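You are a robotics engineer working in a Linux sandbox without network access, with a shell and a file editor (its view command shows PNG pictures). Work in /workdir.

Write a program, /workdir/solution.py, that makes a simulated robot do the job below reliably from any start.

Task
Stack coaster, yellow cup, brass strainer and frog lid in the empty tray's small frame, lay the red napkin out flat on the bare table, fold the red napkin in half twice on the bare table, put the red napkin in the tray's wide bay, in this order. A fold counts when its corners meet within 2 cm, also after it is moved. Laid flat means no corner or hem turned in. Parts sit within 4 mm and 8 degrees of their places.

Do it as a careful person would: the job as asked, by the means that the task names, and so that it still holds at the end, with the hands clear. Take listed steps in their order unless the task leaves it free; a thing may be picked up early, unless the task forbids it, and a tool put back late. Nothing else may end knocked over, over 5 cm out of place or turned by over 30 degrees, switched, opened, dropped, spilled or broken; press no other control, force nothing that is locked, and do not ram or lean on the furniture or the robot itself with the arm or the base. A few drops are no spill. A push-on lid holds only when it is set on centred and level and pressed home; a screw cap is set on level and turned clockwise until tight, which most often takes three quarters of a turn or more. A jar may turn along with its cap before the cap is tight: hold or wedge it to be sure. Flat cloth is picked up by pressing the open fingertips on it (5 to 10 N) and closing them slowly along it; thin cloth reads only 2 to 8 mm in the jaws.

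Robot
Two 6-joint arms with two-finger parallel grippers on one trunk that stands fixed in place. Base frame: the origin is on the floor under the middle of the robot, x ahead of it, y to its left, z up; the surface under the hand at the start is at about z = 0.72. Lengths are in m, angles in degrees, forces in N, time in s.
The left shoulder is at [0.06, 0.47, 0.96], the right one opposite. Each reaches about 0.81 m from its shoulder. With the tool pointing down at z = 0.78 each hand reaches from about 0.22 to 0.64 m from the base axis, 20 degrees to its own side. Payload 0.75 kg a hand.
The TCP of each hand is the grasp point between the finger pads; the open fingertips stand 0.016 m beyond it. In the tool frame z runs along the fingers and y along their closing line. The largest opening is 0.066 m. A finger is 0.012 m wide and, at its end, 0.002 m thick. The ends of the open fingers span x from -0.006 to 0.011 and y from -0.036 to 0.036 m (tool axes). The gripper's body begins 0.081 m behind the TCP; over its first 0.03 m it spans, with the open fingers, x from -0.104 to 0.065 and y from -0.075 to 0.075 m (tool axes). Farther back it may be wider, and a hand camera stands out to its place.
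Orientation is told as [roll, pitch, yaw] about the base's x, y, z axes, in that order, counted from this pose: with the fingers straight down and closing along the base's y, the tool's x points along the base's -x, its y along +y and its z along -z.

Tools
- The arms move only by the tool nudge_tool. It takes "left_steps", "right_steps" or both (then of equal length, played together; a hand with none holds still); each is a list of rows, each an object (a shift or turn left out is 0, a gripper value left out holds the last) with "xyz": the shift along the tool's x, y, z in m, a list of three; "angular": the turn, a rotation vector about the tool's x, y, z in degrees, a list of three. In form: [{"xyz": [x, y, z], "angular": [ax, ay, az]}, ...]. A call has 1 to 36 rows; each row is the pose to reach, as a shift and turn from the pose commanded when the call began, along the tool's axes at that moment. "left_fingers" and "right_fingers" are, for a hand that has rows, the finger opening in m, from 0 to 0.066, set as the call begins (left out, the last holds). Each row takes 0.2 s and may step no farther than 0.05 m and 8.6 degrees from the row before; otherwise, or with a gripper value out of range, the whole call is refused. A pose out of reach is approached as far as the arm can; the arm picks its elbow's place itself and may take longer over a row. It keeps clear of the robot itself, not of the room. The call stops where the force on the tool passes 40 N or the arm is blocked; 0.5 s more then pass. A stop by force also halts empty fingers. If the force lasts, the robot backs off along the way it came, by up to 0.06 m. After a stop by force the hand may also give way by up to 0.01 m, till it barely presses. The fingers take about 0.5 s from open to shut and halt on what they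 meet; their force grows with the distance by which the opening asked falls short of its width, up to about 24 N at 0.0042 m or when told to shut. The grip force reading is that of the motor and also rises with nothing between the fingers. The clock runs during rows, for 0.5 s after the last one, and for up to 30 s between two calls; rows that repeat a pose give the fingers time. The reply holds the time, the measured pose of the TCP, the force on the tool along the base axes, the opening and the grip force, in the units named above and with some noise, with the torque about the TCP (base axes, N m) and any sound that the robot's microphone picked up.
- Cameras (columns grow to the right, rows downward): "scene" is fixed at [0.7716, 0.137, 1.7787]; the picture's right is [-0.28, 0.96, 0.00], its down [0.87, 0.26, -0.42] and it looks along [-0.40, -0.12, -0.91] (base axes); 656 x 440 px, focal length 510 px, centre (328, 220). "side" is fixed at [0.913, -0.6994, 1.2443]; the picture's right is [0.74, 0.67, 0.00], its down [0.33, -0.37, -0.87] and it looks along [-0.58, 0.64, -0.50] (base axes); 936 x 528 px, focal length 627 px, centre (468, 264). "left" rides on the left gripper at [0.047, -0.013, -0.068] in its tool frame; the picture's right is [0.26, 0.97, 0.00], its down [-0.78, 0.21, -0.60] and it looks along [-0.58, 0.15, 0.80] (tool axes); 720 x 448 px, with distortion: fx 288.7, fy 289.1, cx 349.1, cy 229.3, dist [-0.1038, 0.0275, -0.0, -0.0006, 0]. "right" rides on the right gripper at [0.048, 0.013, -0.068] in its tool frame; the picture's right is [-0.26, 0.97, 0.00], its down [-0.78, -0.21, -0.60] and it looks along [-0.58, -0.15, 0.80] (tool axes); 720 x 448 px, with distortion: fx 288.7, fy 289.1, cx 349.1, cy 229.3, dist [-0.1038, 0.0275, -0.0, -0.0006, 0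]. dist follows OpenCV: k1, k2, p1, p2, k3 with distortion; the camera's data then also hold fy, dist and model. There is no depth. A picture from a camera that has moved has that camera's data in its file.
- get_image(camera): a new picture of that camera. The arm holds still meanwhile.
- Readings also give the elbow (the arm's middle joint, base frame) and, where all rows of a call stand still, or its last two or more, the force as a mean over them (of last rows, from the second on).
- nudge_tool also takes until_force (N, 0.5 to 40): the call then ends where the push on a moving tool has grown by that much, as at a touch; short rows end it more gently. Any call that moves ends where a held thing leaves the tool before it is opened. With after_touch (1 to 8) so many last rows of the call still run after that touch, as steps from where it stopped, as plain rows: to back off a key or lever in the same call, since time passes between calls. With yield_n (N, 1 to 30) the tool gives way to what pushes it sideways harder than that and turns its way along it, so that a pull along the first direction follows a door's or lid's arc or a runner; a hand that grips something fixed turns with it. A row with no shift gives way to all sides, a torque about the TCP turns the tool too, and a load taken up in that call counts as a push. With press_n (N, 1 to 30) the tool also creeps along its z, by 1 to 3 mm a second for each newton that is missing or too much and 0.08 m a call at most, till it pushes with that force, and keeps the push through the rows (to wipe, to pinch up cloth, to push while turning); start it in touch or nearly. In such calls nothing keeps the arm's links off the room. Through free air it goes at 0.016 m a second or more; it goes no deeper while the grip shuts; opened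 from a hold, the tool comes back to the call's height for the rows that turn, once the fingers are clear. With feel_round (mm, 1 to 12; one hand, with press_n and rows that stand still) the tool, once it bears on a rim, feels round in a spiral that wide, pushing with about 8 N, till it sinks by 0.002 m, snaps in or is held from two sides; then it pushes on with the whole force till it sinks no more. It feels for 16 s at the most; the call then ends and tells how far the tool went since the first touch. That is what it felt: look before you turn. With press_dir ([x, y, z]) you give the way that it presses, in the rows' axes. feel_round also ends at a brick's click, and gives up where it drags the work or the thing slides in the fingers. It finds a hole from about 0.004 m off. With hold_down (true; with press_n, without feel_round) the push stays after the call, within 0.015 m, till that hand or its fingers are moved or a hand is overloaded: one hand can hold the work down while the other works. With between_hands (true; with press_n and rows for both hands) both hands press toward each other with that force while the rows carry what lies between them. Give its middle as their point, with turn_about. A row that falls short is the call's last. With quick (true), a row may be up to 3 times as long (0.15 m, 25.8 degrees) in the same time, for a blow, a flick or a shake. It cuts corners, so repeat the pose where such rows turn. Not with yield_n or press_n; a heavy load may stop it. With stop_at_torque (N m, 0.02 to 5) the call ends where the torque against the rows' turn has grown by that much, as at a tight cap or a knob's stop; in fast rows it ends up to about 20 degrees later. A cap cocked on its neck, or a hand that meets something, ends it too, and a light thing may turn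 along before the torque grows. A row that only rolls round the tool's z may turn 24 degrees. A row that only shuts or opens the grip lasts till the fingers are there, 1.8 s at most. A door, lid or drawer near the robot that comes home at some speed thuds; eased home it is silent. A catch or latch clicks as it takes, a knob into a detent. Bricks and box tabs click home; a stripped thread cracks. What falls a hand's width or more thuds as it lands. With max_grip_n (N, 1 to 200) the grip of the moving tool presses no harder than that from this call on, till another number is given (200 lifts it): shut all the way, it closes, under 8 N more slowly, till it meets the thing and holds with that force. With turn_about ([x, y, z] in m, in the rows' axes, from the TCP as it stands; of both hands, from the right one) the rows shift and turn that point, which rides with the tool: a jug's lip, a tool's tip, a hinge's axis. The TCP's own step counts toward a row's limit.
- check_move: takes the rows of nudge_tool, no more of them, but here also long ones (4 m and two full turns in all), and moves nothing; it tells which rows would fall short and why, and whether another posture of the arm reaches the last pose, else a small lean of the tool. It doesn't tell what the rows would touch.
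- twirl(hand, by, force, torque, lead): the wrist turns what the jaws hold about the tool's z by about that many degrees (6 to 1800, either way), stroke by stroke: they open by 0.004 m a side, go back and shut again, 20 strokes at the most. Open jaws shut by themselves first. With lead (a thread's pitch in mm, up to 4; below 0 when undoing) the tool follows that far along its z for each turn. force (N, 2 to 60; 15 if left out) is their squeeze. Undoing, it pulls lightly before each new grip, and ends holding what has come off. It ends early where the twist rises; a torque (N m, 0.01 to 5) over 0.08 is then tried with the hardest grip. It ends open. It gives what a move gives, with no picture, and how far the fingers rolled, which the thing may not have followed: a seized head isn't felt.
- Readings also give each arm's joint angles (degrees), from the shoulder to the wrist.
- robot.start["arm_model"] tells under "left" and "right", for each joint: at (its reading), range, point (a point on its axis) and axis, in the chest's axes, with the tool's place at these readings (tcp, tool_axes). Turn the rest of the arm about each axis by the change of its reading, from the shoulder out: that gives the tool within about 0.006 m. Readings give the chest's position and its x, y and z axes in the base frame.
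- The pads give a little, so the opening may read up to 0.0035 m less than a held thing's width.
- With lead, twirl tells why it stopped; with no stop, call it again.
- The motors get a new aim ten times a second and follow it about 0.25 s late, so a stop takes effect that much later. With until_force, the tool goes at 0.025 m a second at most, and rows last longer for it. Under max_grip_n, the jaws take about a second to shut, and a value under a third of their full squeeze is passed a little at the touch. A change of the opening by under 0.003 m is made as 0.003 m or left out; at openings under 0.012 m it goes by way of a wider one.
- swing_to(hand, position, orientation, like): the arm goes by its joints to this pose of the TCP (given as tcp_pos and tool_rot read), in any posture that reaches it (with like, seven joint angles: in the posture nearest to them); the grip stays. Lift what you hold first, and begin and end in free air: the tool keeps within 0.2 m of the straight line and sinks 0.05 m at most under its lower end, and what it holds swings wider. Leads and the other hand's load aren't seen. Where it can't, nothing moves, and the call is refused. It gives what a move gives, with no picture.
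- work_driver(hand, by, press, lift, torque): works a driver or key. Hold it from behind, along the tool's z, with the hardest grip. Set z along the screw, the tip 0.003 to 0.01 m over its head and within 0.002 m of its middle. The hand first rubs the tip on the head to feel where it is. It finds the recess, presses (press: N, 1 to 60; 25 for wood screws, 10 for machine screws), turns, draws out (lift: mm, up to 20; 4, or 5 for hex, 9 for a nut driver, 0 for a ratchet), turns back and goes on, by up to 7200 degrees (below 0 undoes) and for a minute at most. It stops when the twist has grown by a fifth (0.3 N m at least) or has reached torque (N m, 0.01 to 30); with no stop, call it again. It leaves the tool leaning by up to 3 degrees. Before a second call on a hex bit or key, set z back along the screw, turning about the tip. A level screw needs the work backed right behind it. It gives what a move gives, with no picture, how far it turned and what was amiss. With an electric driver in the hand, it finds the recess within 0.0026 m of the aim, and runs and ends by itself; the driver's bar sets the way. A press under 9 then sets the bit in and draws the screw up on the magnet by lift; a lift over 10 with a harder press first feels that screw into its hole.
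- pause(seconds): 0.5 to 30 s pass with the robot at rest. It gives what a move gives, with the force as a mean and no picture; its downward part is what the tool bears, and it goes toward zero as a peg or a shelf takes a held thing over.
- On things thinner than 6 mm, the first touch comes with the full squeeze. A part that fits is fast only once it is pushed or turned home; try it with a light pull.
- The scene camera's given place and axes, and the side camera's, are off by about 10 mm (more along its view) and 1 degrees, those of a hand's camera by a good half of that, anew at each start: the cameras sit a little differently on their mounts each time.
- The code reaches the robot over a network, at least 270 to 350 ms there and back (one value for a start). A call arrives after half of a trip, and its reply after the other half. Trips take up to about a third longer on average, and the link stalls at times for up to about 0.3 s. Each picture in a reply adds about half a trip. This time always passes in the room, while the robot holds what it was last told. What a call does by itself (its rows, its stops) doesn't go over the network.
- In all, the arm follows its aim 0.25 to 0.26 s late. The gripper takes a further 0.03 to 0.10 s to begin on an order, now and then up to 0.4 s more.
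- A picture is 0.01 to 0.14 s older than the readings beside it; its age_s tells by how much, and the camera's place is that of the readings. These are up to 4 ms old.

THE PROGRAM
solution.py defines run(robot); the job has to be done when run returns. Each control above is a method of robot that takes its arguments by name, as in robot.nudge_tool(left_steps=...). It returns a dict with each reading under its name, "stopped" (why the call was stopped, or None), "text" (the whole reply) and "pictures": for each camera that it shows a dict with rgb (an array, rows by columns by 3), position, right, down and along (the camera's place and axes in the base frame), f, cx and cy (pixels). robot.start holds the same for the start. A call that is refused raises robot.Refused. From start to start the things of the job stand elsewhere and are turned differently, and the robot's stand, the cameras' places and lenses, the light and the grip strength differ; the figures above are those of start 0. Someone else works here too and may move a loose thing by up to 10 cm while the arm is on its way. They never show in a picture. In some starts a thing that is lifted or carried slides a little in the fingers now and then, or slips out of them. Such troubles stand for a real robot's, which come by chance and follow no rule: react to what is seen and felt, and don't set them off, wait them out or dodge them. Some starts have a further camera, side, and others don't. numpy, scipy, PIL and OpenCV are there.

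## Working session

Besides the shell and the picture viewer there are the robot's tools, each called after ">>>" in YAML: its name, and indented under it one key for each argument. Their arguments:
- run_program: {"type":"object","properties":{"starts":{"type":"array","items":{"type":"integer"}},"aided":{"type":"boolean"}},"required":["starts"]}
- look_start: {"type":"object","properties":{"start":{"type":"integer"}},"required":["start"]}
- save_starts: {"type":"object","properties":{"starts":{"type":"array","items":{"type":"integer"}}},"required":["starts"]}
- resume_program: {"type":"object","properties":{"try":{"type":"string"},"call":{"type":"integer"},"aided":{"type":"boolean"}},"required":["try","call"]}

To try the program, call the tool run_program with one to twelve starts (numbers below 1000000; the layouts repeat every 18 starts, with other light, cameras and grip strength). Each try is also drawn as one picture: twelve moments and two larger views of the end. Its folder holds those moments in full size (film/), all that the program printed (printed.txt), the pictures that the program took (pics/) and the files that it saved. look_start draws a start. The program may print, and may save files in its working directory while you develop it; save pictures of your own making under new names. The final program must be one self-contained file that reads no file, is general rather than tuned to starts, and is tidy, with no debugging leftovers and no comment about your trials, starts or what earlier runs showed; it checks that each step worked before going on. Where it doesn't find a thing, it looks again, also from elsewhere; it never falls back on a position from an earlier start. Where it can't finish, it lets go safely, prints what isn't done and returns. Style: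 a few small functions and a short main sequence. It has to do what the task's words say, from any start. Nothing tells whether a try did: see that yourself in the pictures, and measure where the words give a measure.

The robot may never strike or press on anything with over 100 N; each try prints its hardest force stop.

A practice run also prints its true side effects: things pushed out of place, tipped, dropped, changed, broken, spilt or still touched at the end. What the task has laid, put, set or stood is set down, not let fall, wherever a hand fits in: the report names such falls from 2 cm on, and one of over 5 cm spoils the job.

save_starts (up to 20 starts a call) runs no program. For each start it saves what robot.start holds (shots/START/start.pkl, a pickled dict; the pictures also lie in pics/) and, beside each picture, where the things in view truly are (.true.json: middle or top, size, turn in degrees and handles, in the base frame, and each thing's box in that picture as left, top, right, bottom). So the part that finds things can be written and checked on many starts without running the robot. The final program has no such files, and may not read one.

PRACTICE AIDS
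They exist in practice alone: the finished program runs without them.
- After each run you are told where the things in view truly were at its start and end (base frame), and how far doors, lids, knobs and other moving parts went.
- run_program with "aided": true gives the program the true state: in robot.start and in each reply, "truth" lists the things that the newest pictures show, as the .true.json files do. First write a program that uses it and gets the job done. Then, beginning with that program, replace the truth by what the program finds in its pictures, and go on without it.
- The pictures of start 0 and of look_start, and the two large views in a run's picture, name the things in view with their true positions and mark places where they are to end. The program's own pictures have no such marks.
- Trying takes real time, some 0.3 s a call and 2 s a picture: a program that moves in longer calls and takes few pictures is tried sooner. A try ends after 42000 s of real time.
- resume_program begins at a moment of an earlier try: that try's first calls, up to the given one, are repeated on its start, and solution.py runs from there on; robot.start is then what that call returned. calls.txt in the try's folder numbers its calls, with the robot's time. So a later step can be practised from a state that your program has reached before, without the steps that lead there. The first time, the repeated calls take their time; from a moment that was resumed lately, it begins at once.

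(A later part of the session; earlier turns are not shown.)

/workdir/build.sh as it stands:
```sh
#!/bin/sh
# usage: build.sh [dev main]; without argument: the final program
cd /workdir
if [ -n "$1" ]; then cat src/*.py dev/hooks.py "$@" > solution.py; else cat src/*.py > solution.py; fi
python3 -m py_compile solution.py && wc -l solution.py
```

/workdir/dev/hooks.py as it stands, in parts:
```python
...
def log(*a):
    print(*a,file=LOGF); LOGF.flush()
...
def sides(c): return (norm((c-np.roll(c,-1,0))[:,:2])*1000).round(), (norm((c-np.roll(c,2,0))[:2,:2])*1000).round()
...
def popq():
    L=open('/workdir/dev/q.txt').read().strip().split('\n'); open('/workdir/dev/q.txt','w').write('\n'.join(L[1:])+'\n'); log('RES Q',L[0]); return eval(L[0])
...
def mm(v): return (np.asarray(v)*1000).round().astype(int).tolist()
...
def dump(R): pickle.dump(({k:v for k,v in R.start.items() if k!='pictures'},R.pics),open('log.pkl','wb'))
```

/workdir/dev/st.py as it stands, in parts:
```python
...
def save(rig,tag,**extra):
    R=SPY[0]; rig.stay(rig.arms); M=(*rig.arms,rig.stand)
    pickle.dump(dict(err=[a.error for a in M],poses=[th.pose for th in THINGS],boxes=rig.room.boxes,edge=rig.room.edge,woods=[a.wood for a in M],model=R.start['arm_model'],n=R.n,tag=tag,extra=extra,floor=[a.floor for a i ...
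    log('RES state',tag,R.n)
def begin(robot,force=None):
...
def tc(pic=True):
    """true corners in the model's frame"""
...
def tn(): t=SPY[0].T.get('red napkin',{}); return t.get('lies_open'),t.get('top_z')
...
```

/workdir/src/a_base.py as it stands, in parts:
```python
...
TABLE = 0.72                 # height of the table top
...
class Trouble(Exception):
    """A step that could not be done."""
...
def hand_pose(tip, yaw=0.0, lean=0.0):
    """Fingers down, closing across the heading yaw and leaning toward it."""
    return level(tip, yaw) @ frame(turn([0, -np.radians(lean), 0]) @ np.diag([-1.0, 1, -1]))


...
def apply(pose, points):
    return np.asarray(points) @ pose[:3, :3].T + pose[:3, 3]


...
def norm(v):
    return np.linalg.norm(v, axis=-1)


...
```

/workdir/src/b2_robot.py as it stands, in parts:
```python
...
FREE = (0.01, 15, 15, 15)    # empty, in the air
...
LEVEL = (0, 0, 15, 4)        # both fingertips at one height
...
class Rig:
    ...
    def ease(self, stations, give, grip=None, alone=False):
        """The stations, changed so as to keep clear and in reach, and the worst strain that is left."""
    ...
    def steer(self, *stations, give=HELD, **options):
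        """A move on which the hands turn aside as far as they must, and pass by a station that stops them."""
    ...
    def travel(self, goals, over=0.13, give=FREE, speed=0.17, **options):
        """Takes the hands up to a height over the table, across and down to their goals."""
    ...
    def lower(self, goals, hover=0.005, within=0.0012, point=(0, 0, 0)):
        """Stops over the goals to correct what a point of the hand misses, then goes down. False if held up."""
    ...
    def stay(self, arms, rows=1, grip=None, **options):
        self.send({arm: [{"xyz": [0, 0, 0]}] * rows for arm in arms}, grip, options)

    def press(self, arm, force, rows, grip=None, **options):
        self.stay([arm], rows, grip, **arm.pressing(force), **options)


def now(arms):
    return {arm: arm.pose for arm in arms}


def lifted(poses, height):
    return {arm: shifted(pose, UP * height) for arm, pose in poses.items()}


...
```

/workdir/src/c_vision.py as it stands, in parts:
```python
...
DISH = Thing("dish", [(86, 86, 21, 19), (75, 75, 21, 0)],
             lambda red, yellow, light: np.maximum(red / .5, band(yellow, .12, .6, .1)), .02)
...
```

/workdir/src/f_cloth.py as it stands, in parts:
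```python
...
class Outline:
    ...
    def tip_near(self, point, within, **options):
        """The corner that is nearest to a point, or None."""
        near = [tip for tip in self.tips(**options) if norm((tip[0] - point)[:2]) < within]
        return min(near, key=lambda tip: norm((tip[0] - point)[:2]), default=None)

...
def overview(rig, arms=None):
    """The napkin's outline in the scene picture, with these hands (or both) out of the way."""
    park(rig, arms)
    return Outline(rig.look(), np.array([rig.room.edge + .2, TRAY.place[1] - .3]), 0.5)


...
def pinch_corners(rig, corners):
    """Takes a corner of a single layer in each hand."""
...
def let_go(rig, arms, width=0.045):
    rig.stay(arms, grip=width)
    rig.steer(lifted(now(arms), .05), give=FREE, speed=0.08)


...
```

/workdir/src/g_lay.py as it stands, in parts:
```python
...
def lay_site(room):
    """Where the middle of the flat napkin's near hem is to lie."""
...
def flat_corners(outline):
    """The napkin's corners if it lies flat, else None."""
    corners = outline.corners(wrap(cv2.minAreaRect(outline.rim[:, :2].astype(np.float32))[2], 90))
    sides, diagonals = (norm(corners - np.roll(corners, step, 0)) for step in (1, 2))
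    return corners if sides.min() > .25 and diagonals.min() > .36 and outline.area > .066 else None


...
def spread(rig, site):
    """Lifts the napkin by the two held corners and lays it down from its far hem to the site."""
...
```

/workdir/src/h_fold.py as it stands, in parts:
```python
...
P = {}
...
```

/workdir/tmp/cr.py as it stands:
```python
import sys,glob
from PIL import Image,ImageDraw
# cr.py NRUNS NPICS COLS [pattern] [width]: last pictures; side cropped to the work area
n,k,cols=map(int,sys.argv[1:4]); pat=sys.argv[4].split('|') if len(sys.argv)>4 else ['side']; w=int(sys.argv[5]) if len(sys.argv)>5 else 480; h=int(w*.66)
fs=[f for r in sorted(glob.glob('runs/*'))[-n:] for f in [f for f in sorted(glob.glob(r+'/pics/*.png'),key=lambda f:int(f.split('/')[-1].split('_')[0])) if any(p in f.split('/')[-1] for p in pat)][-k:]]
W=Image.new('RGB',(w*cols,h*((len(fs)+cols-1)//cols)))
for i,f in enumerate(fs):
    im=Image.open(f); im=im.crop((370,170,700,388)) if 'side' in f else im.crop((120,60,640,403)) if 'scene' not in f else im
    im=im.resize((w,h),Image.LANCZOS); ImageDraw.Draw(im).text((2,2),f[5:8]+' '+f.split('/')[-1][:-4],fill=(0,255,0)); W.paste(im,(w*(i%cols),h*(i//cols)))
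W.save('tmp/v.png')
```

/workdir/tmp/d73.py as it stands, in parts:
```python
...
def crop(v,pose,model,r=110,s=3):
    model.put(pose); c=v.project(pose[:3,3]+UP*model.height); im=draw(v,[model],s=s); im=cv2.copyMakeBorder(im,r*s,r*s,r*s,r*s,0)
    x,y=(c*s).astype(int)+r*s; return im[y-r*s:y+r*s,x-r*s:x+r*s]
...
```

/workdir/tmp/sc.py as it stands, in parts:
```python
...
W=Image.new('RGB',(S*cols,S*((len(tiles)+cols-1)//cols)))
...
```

```bash
cd /workdir; R=$(ls runs | tail -4); for r in $R; do grep RES runs/$r/dev.txt | grep -v overview| cut -c1-200; done; python3 tmp/sc.py x "$R" "-1" none 400; cp tmp/v.png tmp/v1.png; python3 tmp/cr.py 4 2 4 'side|right' 400;  python3 -c "
from PIL import Image
a=Image.open('tmp/v1.png'); b=Image.open('tmp/v.png'); W=Image.new('RGB',(1600,a.height+b.height)); W.paste(a,(0,0)); W.paste(b,(0,a.height)); W.save('tmp/v.png')"
```

```text
RES Q dict(pick=(0.01,.05),h=.11)
RES pinch 0.0043 [6, 6, -4]
RES a [[-25, 20, -101], [-98, -150, -67], [61, -169, -97], [-6, 36, -40]]
RES b [[-41, 24, -92], [-101, -134, -94], [71, -187, -95], [6, 51, -24]]
RES c [[-19, 416, 4], [-75, 262, 13], [93, 193, 1], [79, 402, 4]]
RES Q dict(pick=(0.005,.04),h=.10,w=.06)
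RES pinch 0.0051 [6, 5, -4]
RES a [[-35, 38, -74], [-90, -114, -82], [54, -131, -88], [-5, 37, -51]]
RES b [[-28, 54, -67], [-105, -107, -86], [87, -129, -86], [1, 56, -32]]
RES c [[-21, 443, 1], [-83, 274, 1], [104, 236, 1], [21, 413, 10]]
RES Q dict(pick=(0.01,.05),h=.10)
RES pinch 0.0039 [7, 4, -3]
RES a [[-46, 41, -93], [-111, -166, -80], [34, -190, -89], [-1, 38, -41]]
RES b [[-50, 81, -76], [-121, -179, -87], [77, -197, -87], [13, 53, -23]]
RES c [[-2, 506, 2], [-70, 236, 1], [133, 224, 1], [87, 452, 5]]
RES Q dict(pick=(0.01,.05),h=.10)
RES pinch 0.0082 [1, 1, -3]
RES a [[-1, 21, -98], [-98, -138, -69], [56, -181, -89], [0, 47, -30]]
RES b [[12, 57, -88], [-88, -162, -67], [79, -179, -92], [11, 55, -12]]
RES c [[-20, 485, 1], [-104, 260, 23], [68, 237, 1], [35, 438, 3]]
```

View /workdir/tmp/v.png

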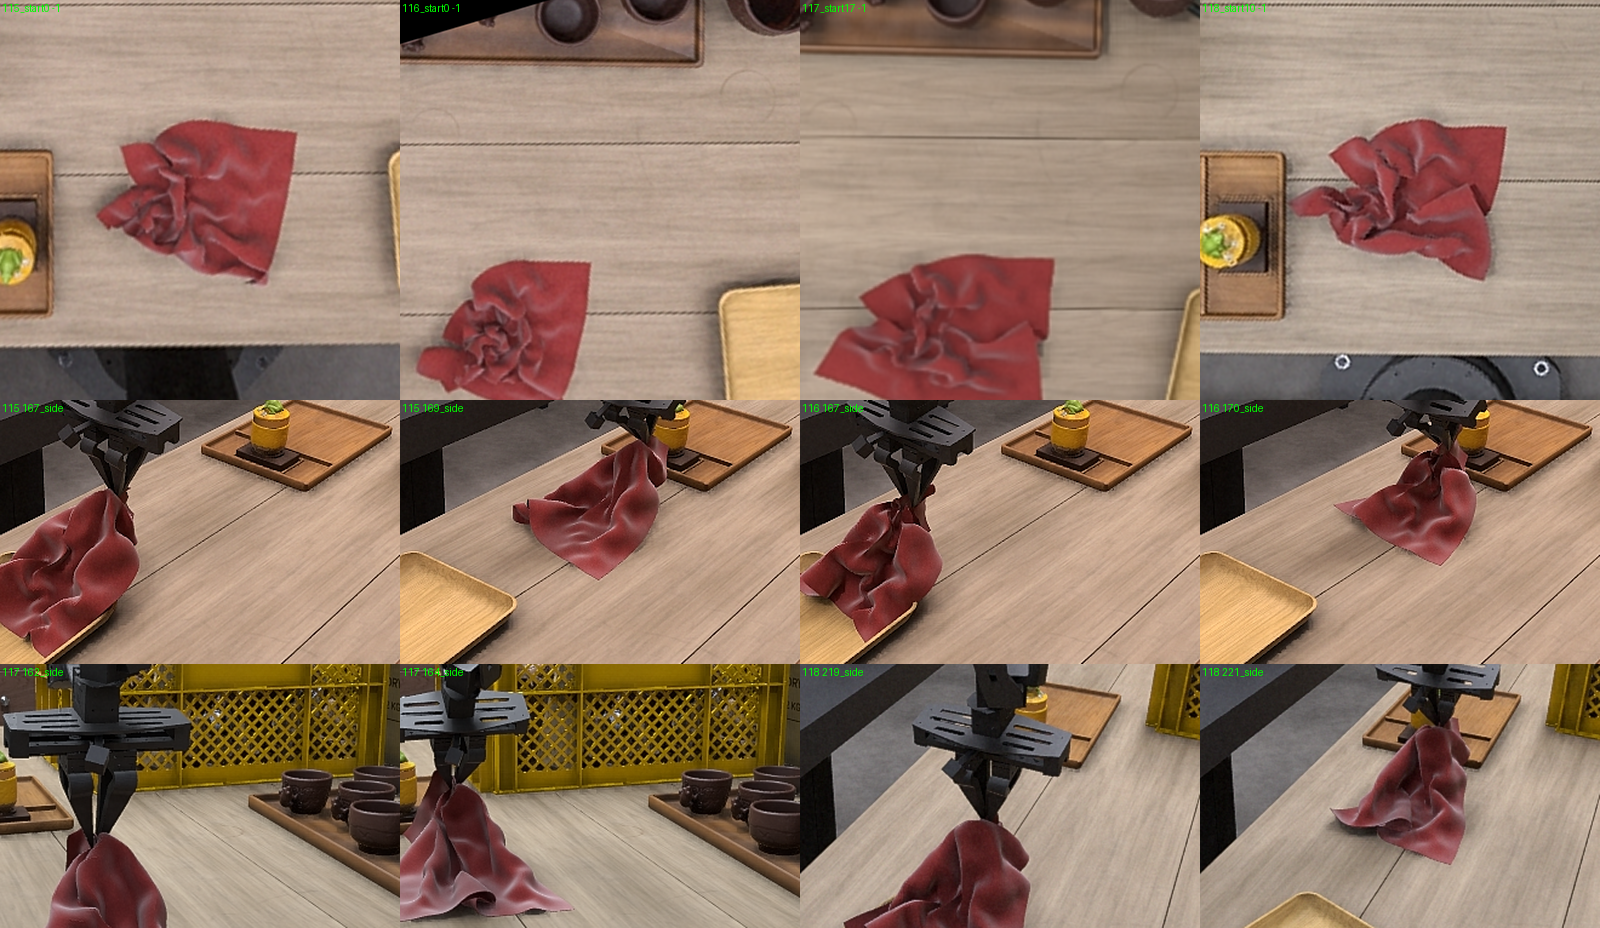

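```bash
cd /workdir && tail -1 runs/114_start0/calls.txt runs/117_start17/calls.txt 2>/dev/null || (tail -n1 runs/114_start0/calls.txt; tail -n1 runs/117_start17/calls.txt)
cat > dev/x15.py <<'E'
def run(robot):
    P.update(popq())
    R,rig,tag,X=begin(robot,P.get('force'))
    try:
        o=overview(rig); c=tc(False); i,j=P.get('pair',(0,1))
        if not pinch_corners(rig,{rig.left:o.tip_near(c[i],.03),rig.right:o.tip_near(c[j],.03)}): raise Trouble('pinch')
        rig.steer(lifted(now(rig.arms),.04),speed=.08); spread(rig,lay_site(rig.room)); let_go(rig,rig.arms)
        o=overview(rig); c=tc(); log('RES flat',flat_corners(o) is not None,*sides(c),tn(),mm(c[:,2]-TABLE))
    except Trouble as e: log('RES Trouble',e); tc()
    except Exception: log('RES Error',traceback.format_exc()[-600:])
    dump(R)
E
./build.sh dev/st.py dev/log1.py dev/x15.py; printf "dict(force='231.0')\ndict(force='227.4')\n" > dev/q.txt; ls states | grep -E "^(231.0|227.4)"
```

```text
145 266.6 s get_image
139 263.5 s get_image
1747 solution.py
227.4_70_-17.pkl
231.0_67_-16.pkl
```

>>> resume_program:
  try: "runs/114_start0"
  call: 145
  aided: true

```text
start 0: the program ran to its end; ended at 307 s after 22 calls; force stops 0; side effects: none; picture: runs/119_start0/film.png
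truly, at the start (base frame, m): wooden coaster middle [0.597, 0.286, 0.728], turned 164.0 degrees; yellow guest cup middle [0.587, 0.156, 0.745], turned 103.0 degrees; brass strainer middle [0.428, 0.124, 0.736], turned 94.0 degrees; frog lid middle [0.366, 0.035, 0.737], turned -45.0 degrees; red napkin middle [0.399, -0.296, 0.738], its own corners [[0.318, -0.228, 0.749], [0.323, -0.365, 0.748], [0.481, -0.365, 0.725], [0.466, -0.215, 0.73]], 31% lying open; bare table top [0.493, 0.04, 0.72], turned -90.0 degrees; tray's wide bay top [0.385, 0.364, 0.726], turned -90.0 degrees; guest tray middle [0.385, 0.32, 0.728], turned -90.0 degrees; bamboo dish middle [0.401, -0.297, 0.731], turned -86.0 degrees; spare wooden slat middle [0.692, 0.385, 0.886], turned -90.0 degrees; white-rimmed tasting cup middle [0.795, 0.153, 0.754], turned -160.0 degrees
truly, at the end (base frame, m): wooden coaster middle [0.385, 0.226, 0.734], turned -90.0 degrees; yellow guest cup middle [0.384, 0.225, 0.765], turned 76.0 degrees; brass strainer middle [0.385, 0.225, 0.784], turned 100.0 degrees; frog lid middle [0.384, 0.224, 0.811], turned -6.0 degrees; red napkin middle [0.413, -0.005, 0.723], its own corners [[0.286, 0.125, 0.735], [0.279, -0.142, 0.723], [0.553, -0.134, 0.721], [0.523, 0.143, 0.726]], 92% lying open; bare table top [0.493, 0.04, 0.72], turned -90.0 degrees; tray's wide bay top [0.385, 0.364, 0.726], turned -90.0 degrees; guest tray middle [0.385, 0.32, 0.728], turned -90.0 degrees; bamboo dish middle [0.402, -0.297, 0.731], turned -86.0 degrees
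```

>>> resume_program:
  try: "runs/117_start17"
  call: 139
  aided: true

```text
start 17: the program ran to its end; ended at 307 s after 22 calls; force stops 0; side effects: none; picture: runs/120_start17/film.png
truly, at the start (base frame, m): wooden coaster middle [0.534, 0.303, 0.728], turned 107.0 degrees; yellow guest cup middle [0.534, 0.176, 0.745], turned 163.0 degrees; brass strainer middle [0.458, 0.067, 0.736], turned 55.0 degrees; frog lid middle [0.287, 0.162, 0.737], turned -83.0 degrees; red napkin middle [0.323, -0.311, 0.738], its own corners [[0.264, -0.223, 0.749], [0.231, -0.357, 0.748], [0.383, -0.4, 0.725], [0.41, -0.252, 0.73]], 31% lying open; bare table top [0.443, 0.09, 0.72], turned -90.0 degrees; tray's wide bay top [0.335, 0.414, 0.726], turned -90.0 degrees; spare wooden slat middle [0.642, 0.435, 0.886], turned -90.0 degrees; guest tray middle [0.335, 0.37, 0.728], turned -90.0 degrees; white tea cup middle [0.652, 0.508, 0.872], turned 145.0 degrees; bamboo dish middle [0.325, -0.312, 0.731], turned -102.0 degrees; purple-banded tea cup middle [0.615, 0.585, 0.876], turned 171.0 degrees; white-rimmed tasting cup middle [0.745, 0.203, 0.754], turned -160.0 degrees; two-frog rock figurine middle [0.731, 0.473, 0.823], turned -90.0 degrees; wide white-rimmed tea cup middle [0.71, 0.532, 0.838], turned -176.0 degrees; moss-green koi tea cup middle [0.792, 0.486, 0.852], turned 135.0 degrees
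truly, at the end (base frame, m): wooden coaster middle [0.336, 0.276, 0.734], turned 90.0 degrees; yellow guest cup middle [0.335, 0.275, 0.765], turned 160.0 degrees; brass strainer middle [0.334, 0.274, 0.784], turned 67.0 degrees; frog lid middle [0.334, 0.276, 0.811], turned -44.0 degrees; red napkin middle [0.406, -0.003, 0.723], its own corners [[0.277, 0.133, 0.735], [0.263, -0.13, 0.722], [0.536, -0.141, 0.721], [0.533, 0.135, 0.724]], 94% lying open; bare table top [0.443, 0.09, 0.72], turned -90.0 degrees; tray's wide bay top [0.335, 0.414, 0.726], turned -90.0 degrees; bamboo dish middle [0.326, -0.312, 0.731], turned -102.0 degrees; guest tray middle [0.335, 0.37, 0.728], turned -90.0 degrees
```

```bash
cd /workdir; R=$(ls runs | tail -2); for r in $R; do grep RES runs/$r/dev.txt | grep -v overview| cut -c1-200; done; python3 tmp/sc.py x "$R" "-1" none 400; cp tmp/v.png tmp/v1.png; python3 tmp/cr.py 2 1 2 'side' 600;  python3 -c "
from PIL import Image
a=Image.open('tmp/v1.png'); b=Image.open('tmp/v.png'); W=Image.new('RGB',(1200,a.height+b.height)); W.paste(a,(0,0)); W.paste(b,(0,a.height)); W.save('tmp/v.png')"
```

```text
RES Q dict(force='231.0')
RES  close [('l', 0, [1, -2, 0], -40), ('r', 1, [2, -2, 2], 52)]
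RES  sweep True [('l', 0.0022, 'hd-35 t10>145', [-1, -5, 0], [[8, 1, -18]]), ('r', 0.0016, 'hd50 t10>50', [-1, 3, -3], [[17, 3, -6]])]
RES spread (array([264., 270., 279., 238.]), array([368., 375.])) (0.9, 0.746)
RES flat False [267. 274. 279. 238.] [372. 375.] (0.92, 0.739) [15, 3, 1, 6]
RES Q dict(force='227.4')
RES  close [('l', 0, [0, -2, 1], -72), ('r', 1, [0, 2, 2], 47)]
RES  sweep True [('l', 0.0016, 'hd-68 t5>112', [-1, 0, 0], [[5, 1, -18]]), ('r', 0.002, 'hd43 t10>43', [-6, 10, 0], [[19, 4, -1]])]
RES spread (array([256., 268., 276., 250.]), array([366., 376.])) (0.91, 0.744)
RES flat True [263. 273. 276. 256.] [377. 378.] (0.94, 0.735) [15, 2, 1, 4]
```

View /workdir/tmp/v.png

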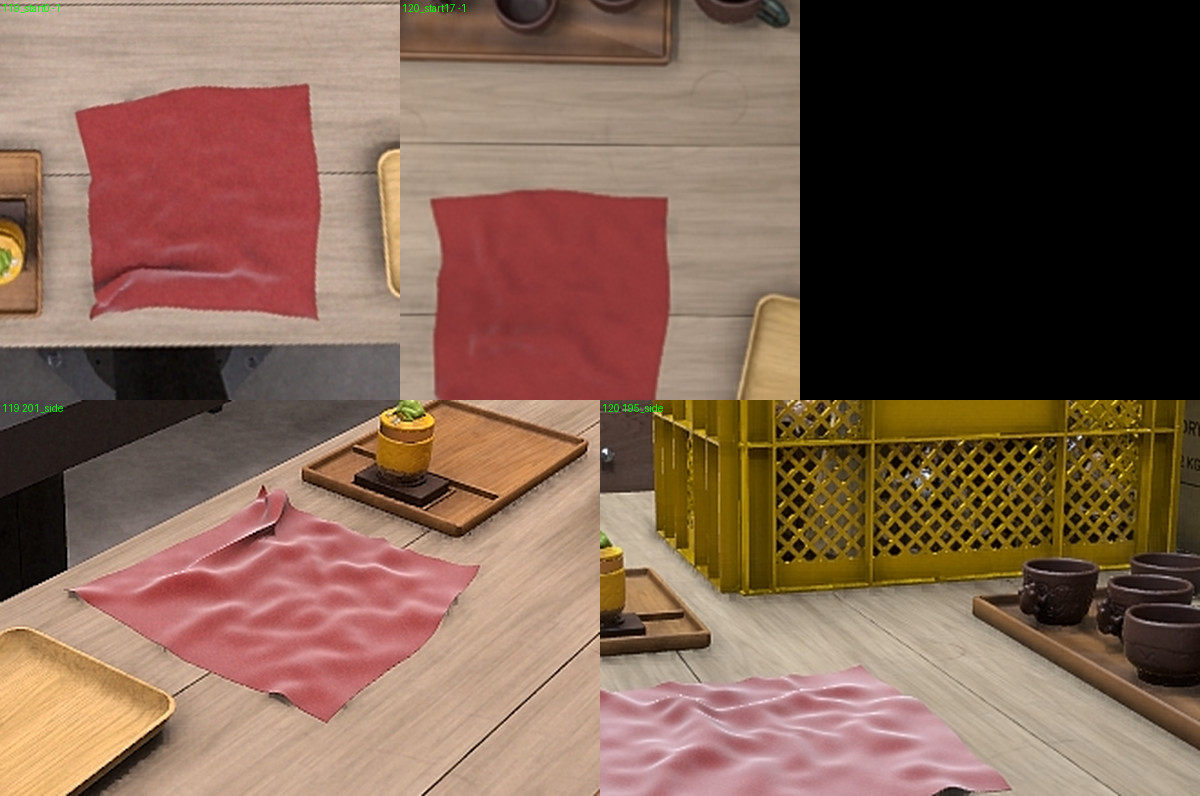

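```bash
cd /workdir
cat > dev/x14.py <<'E'
def run(robot):
    P.update(popq())
    R,rig,tag,X=begin(robot,P.get('force')); arm=rig.right
    try:
        px,py=P['pick']; hd=DISH.yaw+P.get('hd',90)
        spot=apply(DISH.pose,[px,py,.008])
        goal=rig.ease([{arm:hand_pose(spot,hd)}],LEVEL,.04)[0][0]
        rig.travel(lifted(goal,.07),grip=P.get('w',.06),max_grip_n=P.get('g',12))
        rig.lower(goal,hover=.035,within=.002); rig.press(arm,6,3); rig.press(arm,6,1,grip=0)
        log('RES pinch',arm.width,mm(arm.tip-spot))
        site=lay_site(rig.room); H=P.get('H',.24)
        def hand(ahead,h,lean=0): return {arm:hand_pose(site+[ahead,0,h],0,lean)}
        rig.steer(lifted(now([arm]),H),speed=.1,free=False); log('RES a',mm(tc()-arm.tip))
        rig.steer(hand(-.03,H),free=False); c=tc(); log('RES b',mm(c-arm.tip))
        L=P.get('L') or np.mean(norm(c[1:3]-arm.tip))-.02
        rig.steer(hand(-.02,L),hand(.03,L-.035,10),hand(.1,L-.06,20),speed=.08,free=False); log('RES c',round(L,3),mm(tc()-arm.tip))
        rig.steer(hand(.17,.06,30),hand(.175,.015,30),speed=.08,free=False)
        rig.stay([arm],grip=.045); rig.steer(lifted(now([arm]),.08),give=FREE)
        overview(rig); log('RES d',mm(tc()-site))
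    except Trouble as e: log('RES Trouble',e); tc()
    except Exception: log('RES Error',traceback.format_exc()[-600:])
    dump(R)
E
./build.sh dev/st.py dev/log1.py dev/x14.py; printf "dict(pick=(0.005,.04))\ndict(pick=(0.005,.015),H=.22)\n" > dev/q.txt
cat > v2.sh <<'E'
#!/bin/sh
# v2.sh NRUNS NSIDE : RES lines, last scene picture and last side pictures of each run
cd /workdir; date; R=$(ls runs | tail -$1); for r in $R; do echo $r; grep RES runs/$r/dev.txt | grep -v "overview\|  close"| cut -c1-200; done
python3 tmp/sc.py x "$R" "-1" none 300; python3 - $2 $R <<'P'
import sys,glob
from PIL import Image
k=int(sys.argv[1]); R=sys.argv[2:]; a=Image.open('tmp/v.png'); W=Image.new('RGB',(300+360*k,300*len(R)))
for i,r in enumerate(R):
    W.paste(a.crop((300*(i%6),300*(i//6),300*(i%6)+300,300*(i//6)+300)),(0,300*i))
    fs=sorted(glob.glob(f'runs/{r}/pics/*_side.png'),key=lambda f:int(f.split('/')[-1].split('_')[0]))[-k:] if k else []
    for j,f in enumerate(fs): W.paste(Image.open(f).crop((300,90,660,390)),(300+360*j,300*i))
W.save('tmp/v.png')
P
E
chmod +x v2.sh
```

```text
1758 solution.py
```

>>> resume_program:
  try: "runs/112_start0"
  call: 128
  aided: true

```text
start 0: the program ran to its end; ended at 275 s after 17 calls; force stops 0; side effects: none; picture: runs/121_start0/film.png
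truly, at the start (base frame, m): wooden coaster middle [0.597, 0.286, 0.728], turned 164.0 degrees; yellow guest cup middle [0.587, 0.156, 0.745], turned 103.0 degrees; brass strainer middle [0.428, 0.124, 0.736], turned 94.0 degrees; frog lid middle [0.366, 0.035, 0.737], turned -45.0 degrees; red napkin middle [0.399, -0.296, 0.738], its own corners [[0.318, -0.228, 0.749], [0.323, -0.365, 0.748], [0.481, -0.365, 0.725], [0.466, -0.215, 0.73]], 31% lying open; bare table top [0.493, 0.04, 0.72], turned -90.0 degrees; tray's wide bay top [0.385, 0.364, 0.726], turned -90.0 degrees; guest tray middle [0.385, 0.32, 0.728], turned -90.0 degrees; bamboo dish middle [0.401, -0.297, 0.731], turned -86.0 degrees; spare wooden slat middle [0.692, 0.385, 0.886], turned -90.0 degrees; white-rimmed tasting cup middle [0.795, 0.153, 0.754], turned -160.0 degrees
truly, at the end (base frame, m): wooden coaster middle [0.385, 0.226, 0.734], turned -90.0 degrees; yellow guest cup middle [0.384, 0.225, 0.765], turned 76.0 degrees; brass strainer middle [0.385, 0.225, 0.784], turned 100.0 degrees; frog lid middle [0.384, 0.224, 0.811], turned -6.0 degrees; red napkin middle [0.416, -0.015, 0.73], its own corners [[0.522, -0.017, 0.721], [0.301, 0.068, 0.721], [0.301, -0.103, 0.721], [0.484, -0.06, 0.747]], 40% lying open; bare table top [0.493, 0.04, 0.72], turned -90.0 degrees; tray's wide bay top [0.385, 0.364, 0.726], turned -90.0 degrees; guest tray middle [0.385, 0.32, 0.728], turned -90.0 degrees; bamboo dish middle [0.402, -0.297, 0.731], turned -86.0 degrees
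```

>>> resume_program:
  try: "runs/112_start0"
  call: 128
  aided: true

```text
start 0: the program ran to its end; ended at 274 s after 17 calls; force stops 0; side effects: none; picture: runs/122_start0/film.png
truly, at the start (base frame, m): wooden coaster middle [0.597, 0.286, 0.728], turned 164.0 degrees; yellow guest cup middle [0.587, 0.156, 0.745], turned 103.0 degrees; brass strainer middle [0.428, 0.124, 0.736], turned 94.0 degrees; frog lid middle [0.366, 0.035, 0.737], turned -45.0 degrees; red napkin middle [0.399, -0.296, 0.738], its own corners [[0.318, -0.228, 0.749], [0.323, -0.365, 0.748], [0.481, -0.365, 0.725], [0.466, -0.215, 0.73]], 31% lying open; bare table top [0.493, 0.04, 0.72], turned -90.0 degrees; tray's wide bay top [0.385, 0.364, 0.726], turned -90.0 degrees; guest tray middle [0.385, 0.32, 0.728], turned -90.0 degrees; bamboo dish middle [0.401, -0.297, 0.731], turned -86.0 degrees; spare wooden slat middle [0.692, 0.385, 0.886], turned -90.0 degrees; white-rimmed tasting cup middle [0.795, 0.153, 0.754], turned -160.0 degrees
truly, at the end (base frame, m): wooden coaster middle [0.385, 0.226, 0.734], turned -90.0 degrees; yellow guest cup middle [0.384, 0.225, 0.765], turned 76.0 degrees; brass strainer middle [0.385, 0.225, 0.784], turned 100.0 degrees; frog lid middle [0.384, 0.224, 0.811], turned -6.0 degrees; red napkin middle [0.459, -0.013, 0.733], its own corners [[0.498, 0.022, 0.721], [0.371, 0.034, 0.726], [0.322, -0.066, 0.721], [0.527, -0.074, 0.729]], 32% lying open; bare table top [0.493, 0.04, 0.72], turned -90.0 degrees; tray's wide bay top [0.385, 0.364, 0.726], turned -90.0 degrees; guest tray middle [0.385, 0.32, 0.728], turned -90.0 degrees; bamboo dish middle [0.401, -0.297, 0.731], turned -86.0 degrees
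```

```bash
cd /workdir && ./v2.sh 2 4
```

```text
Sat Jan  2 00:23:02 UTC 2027
121_start0
RES Q dict(pick=(0.005,.04))
RES pinch 0.0046 [0, 2, -4]
RES a [[-12, 38, -84], [-44, -52, -149], [65, -31, -145], [20, 29, -65]]
RES b [[30, 5, -87], [-39, 50, -149], [-29, -64, -145], [23, -24, -63]]
RES c 0.142 [[46, 15, -75], [-133, 86, -75], [-139, -85, -75], [41, -16, -57]]
RES d [[228, -3, 1], [7, 82, 1], [7, -89, 1], [190, -46, 27]]
122_start0
RES Q dict(pick=(0.005,.015),H=.22)
RES pinch 0.0041 [1, 2, -5]
RES a [[-40, 77, -99], [-34, -21, -107], [70, -54, -77], [25, 52, -61]]
RES b [[77, 30, -104], [-20, 35, -109], [-62, -69, -80], [49, -19, -61]]
RES c 0.099 [[2, 38, -29], [-101, 45, -28], [-129, -61, -33], [13, -60, -33]]
RES d [[204, 36, 1], [77, 48, 6], [28, -52, 1], [233, -60, 9]]
```

View /workdir/tmp/v.png

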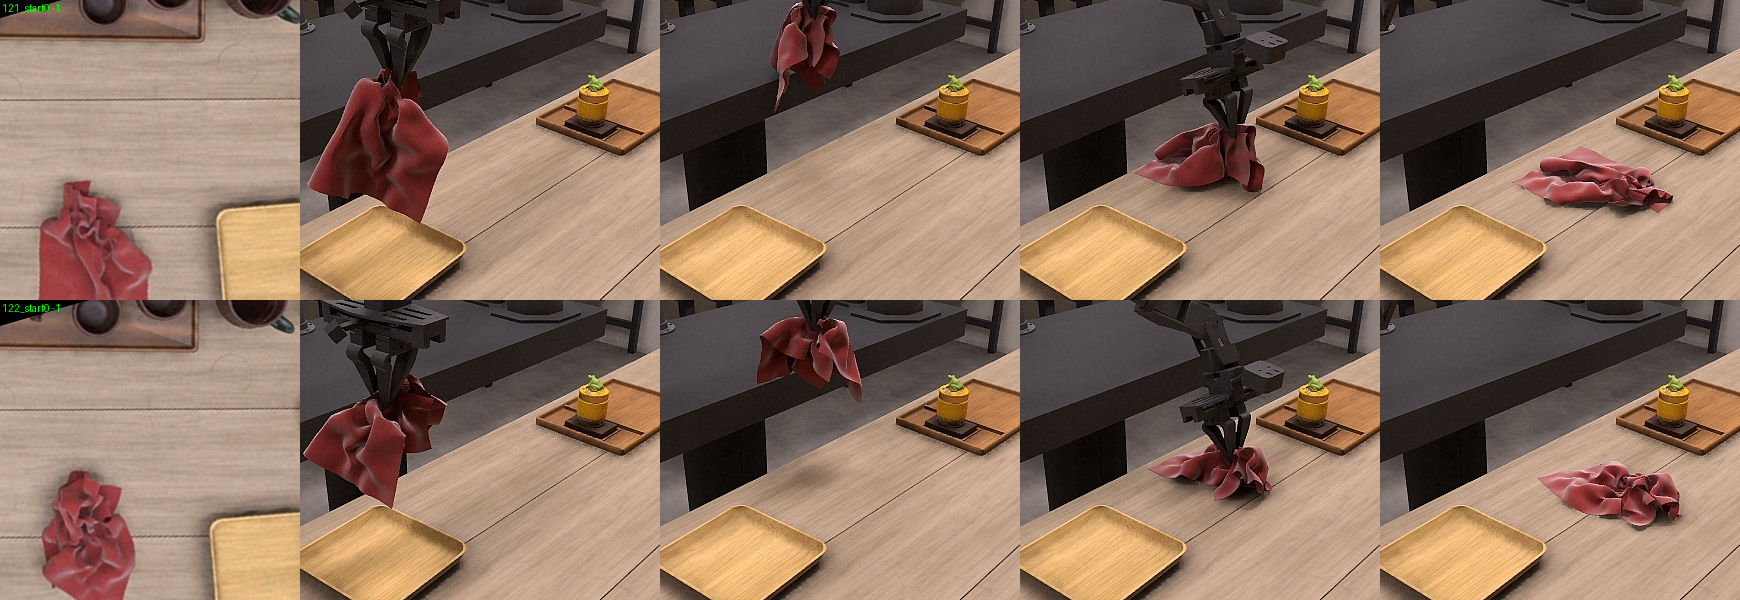

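```bash
cd /workdir
for s in 0 2 3 4 5 6 8 9 10 12 16 17; do echo "== $s $(grep 'RES final' runs/112_start$s/dev.txt | cut -c1-150)"; grep -E "^#" runs/112_start$s/dev.txt | grep -iE "force on|blocked|out of reach|meet" | sed -E 's/\[.(left|right)_mean.*//' | cut -c1-220 | head -3; done; grep -E "^RES" runs/112_start16/dev.txt | cut -c1-200 | head -20; grep -E "^RES" runs/112_start9/dev.txt | tail -5 | cut -c1-250
```

```text
== 0 RES final [([0, 0, 0], 0), ([-1, -1, 0], 0), ([0, -1, 0], 0), ([-1, -2, 1], 0)]
== 2 RES final [([-1, -1, 0], 0), ([1, -1, 0], 0), ([1, -1, 0], 0), ([0, -1, 1], 0)]
#190 t=380.7 rt=532 1 {'left_fingers': 0.045, 'right_fingers': 0.045} l:[0.3858, 0.1389, 0.7441][1.4, -9.1, -48.6] F[0.3, 0.0, 2.2] w0.0452 r:[0.3723, -0.0873, 0.7476][-0.4, -10.6, 47.0] F[2.2, 2.7, 0.1] w0.0448  
#244 t=501.9 rt=819 1 {'left_fingers': 0.045, 'right_fingers': 0.045} l:[0.385, 0.1373, 0.7397][1.2, -9.2, -49.6] F[2.3, -0.9, 2.4] w0.0448 r:[0.3701, -0.0897, 0.7471][0.0, -10.3, 47.1] F[-0.9, -0.9, 1.0] w0.045  
#265 t=539.4 rt=881 2 {'press_n': 6, 'press_dir': [0.42819405521457093, -0.0011294284714941751, 0.9036861045021266], 'right_fingers': 0.0} r:[0.3677, -0.0693, 0.7373][-1.6, -24.8, 28.5] F[-0.2, 0.2, -0.6] w0.0025 stopped
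== 3 RES final [([-2, 1, 0], 0), ([-1, 2, 0], 0), ([-1, 0, 0], 0), ([-1, -1, 1], 0)]
== 4 RES final [([1, -1, 0], 0), ([1, -2, 0], 0), ([0, -2, 0], 0), ([1, -1, 1], 0)]
#238 t=416.6 rt=468 2 {'press_n': 7, 'press_dir': [-0.0020744958289516903, 0.0032766517822287195, 0.9999924799818017], 'right_fingers': 0.0} r:[0.4239, -0.235, 0.736][-0.3, 0.3, 121.3] F[-4.1, -3.5, 10.0] w0.0259 stopped
#263 t=462.9 rt=503 1 {'right_fingers': 0.045} r:[0.4191, -0.2388, 0.7368][1.1, -0.1, 120.0] F[0.9, 1.1, 0.7] w0.0357 stopped in row 1 (right hand): the force on the tool passed its limit at 54 N (the readings are from a
== 5 RES final [([1, 0, 0], 0), ([1, 0, 0], 0), ([1, 0, 0], 0), ([1, 1, 1], 0)]
#178 t=336.2 rt=402 1 {'right_fingers': 0.045} r:[0.319, -0.3137, 0.7366][1.7, 0.6, 128.1] F[-0.9, 0.4, 0.5] w0.0241 stopped in row 1 (right hand): the force on the tool passed its limit at 58 N (the readings are from af
#190 t=358.6 rt=418 1 {'right_fingers': 0.045} r:[0.322, -0.3115, 0.7365][1.3, 0.5, 128.2] F[-2.1, -1.8, 0.4] w0.016 stopped in row 1 (right hand): the force on the tool passed its limit at 61 N (the readings are from af
#203 t=381.9 rt=435 1 {'right_fingers': 0.045} r:[0.3196, -0.3119, 0.7362][0.9, 0.8, 129.0] F[-0.6, -1.0, 1.7] w0.0173 stopped in row 1 (right hand): the force on the tool passed its limit at 60 N (the readings are from 
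== 6 RES final [([1, 0, 0], 0), ([2, 0, 0], 0), ([1, -1, 0], 0), ([1, -1, 1], 0)]
#7 t=24.8 rt=21 27 {} l:[0.2831, 0.3164, 0.924][0.1, 0.3, 20.5] F[0.6, 0.2, 2.4] w0.066 r:[0.2177, -0.0557, 0.8462][15.4, 24.2, -84.9] F[-0.1, 1.0, 3.3] w0.066  ["right hand out of reach, approached as far as the arm can
#8 t=26.4 rt=23 27 {} l:[0.2829, 0.3168, 0.9229][0.2, 0.4, 20.5] F[-1.0, 1.8, 2.8] w0.066 r:[0.2174, -0.0556, 0.8454][15.4, 24.2, -84.9] F[0.3, 0.7, 4.3] w0.066  ["right hand out of reach, approached as far as the arm ca
#9 t=27.9 rt=25 27 {} l:[0.2831, 0.3166, 0.9226][0.2, 0.4, 20.5] F[-0.6, 1.0, 3.2] w0.066 r:[0.2173, -0.0558, 0.8451][15.4, 24.2, -84.9] F[1.1, 0.3, 3.8] w0.066  ["right hand out of reach, approached as far as the arm ca
== 8 RES final [([-2, 1, 0], 0), ([-1, 0, 0], 0), ([0, 0, 0], 0), ([0, 0, 1], 0)]
#275 t=518.6 rt=700 2 {'press_n': 6, 'press_dir': [0.17489926880146414, -0.003900245105202736, 0.984578607253292], 'right_fingers': 0.0} r:[0.2829, -0.1273, 0.7355][-0.9, -8.6, 27.6] F[-0.9, -0.8, 0.2] w0.0372 stopped in
#297 t=555.5 rt=764 2 {'press_n': 6, 'press_dir': [0.18360949347061403, -0.0005102867958214028, 0.9829991320010669], 'right_fingers': 0.0} r:[0.2901, -0.1302, 0.7358][-1.0, -9.5, 25.2] F[0.2, 0.4, 0.7] w0.0342 stopped in
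== 9 RES final [([-2, 0, 0], 0), ([-2, 1, 0], 0), ([-1, 1, 0], 0), ([0, 1, 1], 0)]
== 10 RES final [([-1, -1, 0], 0), ([-2, -1, 0], 0), ([-4, -1, 0], 0), ([-3, -1, 1], 0)]
#13 t=43.0 rt=34 27 {} l:[0.3651, 0.1703, 0.8611][-1.5, -6.2, 12.8] F[2.8, -2.4, 1.2] w0.066 r:[0.2937, -0.132, 0.8232][-39.6, -11.6, 132.9] F[2.5, 4.1, -6.2] w0.066  ['right hand out of reach, approached as far as the a
== 12 RES final [([0, -1, 0], 0), ([-1, -2, 0], 0), ([0, -1, 0], 0), ([0, -1, 1], 0)]
#60 t=126.2 rt=126 4 {} l:[0.4851, 0.3411, 0.763][0.2, -4.0, -1.2] F[-1.2, 0.4, 4.2] w0.0659 stopped in row 4 (left hand): the force on the tool passed its limit at 40 N (the readings are from after the stop); the comman
#277 t=549.6 rt=725 4 {'press_n': 7, 'press_dir': [-0.5017947091257845, 0.045537011186676905, 0.8637872715579645]} r:[0.6197, -0.1043, 0.7783][-6.7, 28.0, 160.2] F[-7.9, -7.3, 6.2] w0.0396  
== 16 
#43 t=123.8 rt=125 8 {} l:[0.3303, 0.1835, 0.7725][30.3, -25.2, 167.8] F[-6.8, 4.7, 1.7] w0.0534  ['left hand out of reach, approached as far as the arm can: row 2 (row 2: joint 6 at its end (1 is at the shoulder); short
#45 t=125.4 rt=127 7 {} l:[0.3313, 0.1835, 0.772][30.1, -25.2, 167.4] F[-5.1, 3.3, 1.3] w0.0534  ['left hand out of reach, approached as far as the arm can: row 1 (row 1: joint 6 at its end (1 is at the shoulder); short 
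#47 t=127.1 rt=130 7 {} l:[0.3317, 0.184, 0.7714][29.9, -25.1, 166.8] F[-6.2, 3.4, 2.3] w0.0534  ['left hand out of reach, approached as far as the arm can: row 1 (row 1: joint 6 at its end (1 is at the shoulder); short 
== 17 RES final [([1, 0, 0], 0), ([0, -1, 0], 0), ([-1, -2, 0], 0), ([-1, 0, 1], 0)]
RES P {'fin': 1}
RES Trouble the coaster does not sit in its place
RES lower [([28, -12], [-2, -4], ''), ([301, -3], [-3, -12], 'SAME')]
RES F1 (bottom, top-bottom) near [3, 2, 1] [0, 6, 12] far [278, 18, 1] [-10, -8, 1] -2
RES state once 317
RES fold_again Trouble the folded napkin is not where it was laid
RES Trouble the folded napkin is not where it was laid
```

```bash
cd /workdir && sed -n 125,139p dev/hooks.py | cut -c1-250; grep -vE "^   miss|^   ease" runs/112_start16/dev.txt | sed -n 30,75p | cut -c1-150
```

```text
def tfoot(th):
    t=SPY[0].T.get(TN[th]); return np.array([*t['centre'][:2],t['foot_top_z'][0]]) if t else np.full(3,np.nan)
def trel(th):
    """true foot relative to the true seat"""
    t=SPY[0].T.get(TN[th]); return mm(tfoot(th)-tfoot(TRAY)-[0,-.094,SEAT[th]]),t.get('tilt'),round(wrap(t['yaw']+90,180),1) if th is COASTER else ''
def wrapfn(name,after):
    f=globals()[name]
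    def g(*a,**k):
        try: r=f(*a,**k)
        except Trouble as e: log('RES',name,'Trouble',e); raise
        try: after(r,*a,**k)
        except Exception: log('RES hookerr',traceback.format_exc()[-300:])
        return r
    globals()[name]=g
def dump(R): pickle.dump(({k:v for k,v in R.start.items() if k!='pictures'},R.pics),open('log.pkl','wb'))
#29 pic {'camera': 'right'}
#30 t=93.8 rt=88 22 {'right_fingers': 0.066} r:[0.1576, -0.22, 0.9866][1.0, 0.6, 65.6] F[1.2, 2.0, -3.9] w0.0661  
#31 t=97.0 rt=90 11 {'left_fingers': 0.066} l:[0.4205, 0.2139, 0.8103][-0.7, -41.0, -1.8] F[1.4, -1.0, 3.4] w0.0661  
#32 pic {'camera': 'left'}
#33 t=99.5 rt=92 6 {'left_fingers': 0.066} l:[0.4967, 0.2102, 0.7711][-0.1, -41.0, -3.4] F[-5.4, 4.0, 4.3] w0.0661  
#34 pic {'camera': 'left'}
#35 t=101.2 rt=94 1 {} l:[0.4977, 0.2132, 0.7678][0.1, -41.2, -3.3] F[1.9, -1.0, 3.3] w0.0661  
#36 t=102.6 rt=95 3 {} l:[0.4981, 0.214, 0.7494][-0.1, -41.2, -2.4] F[-4.3, 3.8, 3.8] w0.0661  
#37 t=104.1 rt=96 2 {} l:[0.4982, 0.2122, 0.7444][0.1, -41.6, -3.4] F[-3.8, 1.8, 3.7] w0.0661  
#38 t=105.5 rt=98 1 {'max_grip_n': 22, 'left_fingers': 0.0} l:[0.4977, 0.2115, 0.7434][-0.1, -41.4, -3.3] F[-1.5, 1.6, 3.4] w0.0536  ['left_mean force
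#39 t=106.9 rt=101 3 {} l:[0.4977, 0.2125, 0.766][0.7, -41.5, -4.3] F[5.6, -5.3, -7.0] w0.0536  
#40 t=113.7 rt=109 27 {} l:[0.443, 0.2038, 0.7736][-4.3, -4.3, 67.7] F[9.6, -5.8, -2.5] w0.0534  
#41 t=120.1 rt=121 27 {} l:[0.3698, 0.1901, 0.7729][17.5, -7.3, 147.2] F[-4.2, 2.8, 3.3] w0.0534  
#42 t=122.5 rt=124 8 {} l:[0.3275, 0.184, 0.771][34.4, -22.8, 166.4] F[1.8, -1.4, 1.5] w0.0534  
#43 t=123.8 rt=125 8 {} l:[0.3303, 0.1835, 0.7725][30.3, -25.2, 167.8] F[-6.8, 4.7, 1.7] w0.0534  ['left hand out of reach, approached as far as the a
#44 pic {'camera': 'left'}
#45 t=125.4 rt=127 7 {} l:[0.3313, 0.1835, 0.772][30.1, -25.2, 167.4] F[-5.1, 3.3, 1.3] w0.0534  ['left hand out of reach, approached as far as the ar
#46 pic {'camera': 'left'}
#47 t=127.1 rt=130 7 {} l:[0.3317, 0.184, 0.7714][29.9, -25.1, 166.8] F[-6.2, 3.4, 2.3] w0.0534  ['left hand out of reach, approached as far as the ar
#48 t=128.2 rt=131 7 {} l:[0.3324, 0.1842, 0.771][29.6, -24.8, 166.2] F[-6.5, 3.7, 3.0] w0.0534  ['left hand out of reach, approached as far as the ar
#49 t=129.4 rt=132 7 {} l:[0.3334, 0.1839, 0.77][29.2, -24.6, 165.7] F[-7.0, 4.4, 2.8] w0.0534  ['left hand out of reach, approached as far as the arm
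#50 t=130.6 rt=133 1 {'left_fingers': 0.0614} l:[0.3335, 0.1835, 0.7695][29.4, -24.9, 165.4] F[-7.0, 3.9, 2.9] w0.0612  ['left_mean force: [-6.87, 3.5
#51 t=132.1 rt=134 3 {} l:[0.3347, 0.1825, 0.7821][29.8, -24.3, 164.5] F[7.0, -4.5, -5.9] w0.0612  ['left hand out of reach, approached as far as the 
#52 t=133.7 rt=135 2 {'left_fingers': 0.066} l:[0.3363, 0.1829, 0.7926][30.5, -23.2, 164.0] F[7.6, -4.7, -5.3] w0.0661  ['left hand out of reach, appr
#53 t=140.1 rt=139 27 {} l:[0.3405, 0.1826, 0.8181][7.6, 17.6, 73.3] F[7.4, -5.1, -3.7] w0.0661  
#54 t=146.3 rt=143 27 {} l:[0.3415, 0.185, 0.834][-8.2, 5.3, -26.3] F[-5.2, 4.7, -0.6] w0.0661  
#55 t=151.0 rt=146 19 {} l:[0.3403, 0.1856, 0.8453][3.1, 2.3, -91.7] F[4.3, -5.2, -2.6] w0.0661  
#56 pic {'camera': 'left'}
#57 t=156.1 rt=150 18 {} l:[0.3248, 0.1751, 0.8371][2.5, -1.3, -12.6] F[2.0, -0.2, 1.7] w0.0661  
#58 pic {'camera': 'left'}
#59 t=158.8 rt=153 6 {'left_fingers': 0.066} l:[0.3132, 0.16, 0.8458][1.8, -7.1, -2.9] F[1.3, -2.3, 2.7] w0.0661  
#60 pic {'camera': 'left'}
#61 t=161.5 rt=155 6 {'left_fingers': 0.066} l:[0.3348, 0.1665, 0.7781][1.9, -6.5, -3.3] F[-4.3, 6.4, 2.7] w0.0661  
#62 pic {'camera': 'left'}
#63 t=163.0 rt=157 1 {} l:[0.3345, 0.1638, 0.7728][2.0, -6.5, -3.2] F[-4.9, 5.3, 3.0] w0.0661  
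#64 t=164.6 rt=158 3 {} l:[0.3338, 0.1624, 0.7537][1.3, -6.6, -4.1] F[1.8, -2.2, 3.3] w0.0661  
#65 t=166.0 rt=159 2 {} l:[0.336, 0.16, 0.7527][1.4, -6.8, -4.2] F[-8.3, 8.2, 12.3] w0.0655  
#66 t=167.4 rt=160 3 {'left_fingers': 0.066} l:[0.3381, 0.1604, 0.7777][1.2, -6.9, -3.8] F[0.4, -0.7, -5.9] w0.0661  
#67 t=172.7 rt=163 22 {'left_fingers': 0.066} l:[0.1655, 0.2185, 0.9881][3.8, 0.1, -69.0] F[2.9, -7.5, 1.2] w0.0661  
#68 pic {'camera': 'scene'}
#69 t=178.6 rt=168 20 {'left_fingers': 0.066} l:[0.3028, 0.1731, 0.8439][2.2, -6.5, -5.1] F[0.3, -0.4, 3.1] w0.0661  
#70 pic {'camera': 'left'}
#71 t=181.2 rt=170 6 {'left_fingers': 0.066} l:[0.3272, 0.1676, 0.7752][2.2, -6.2, -5.5] F[-4.6, 3.7, 2.6] w0.0661  
#72 pic {'camera': 'left'}
#73 t=187.0 rt=175 22 {'left_fingers': 0.066} l:[0.1655, 0.2209, 0.9885][3.7, -0.4, -69.4] F[3.2, -6.2, 0.4] w0.0661  
#74 pic {'camera': 'scene'}
```

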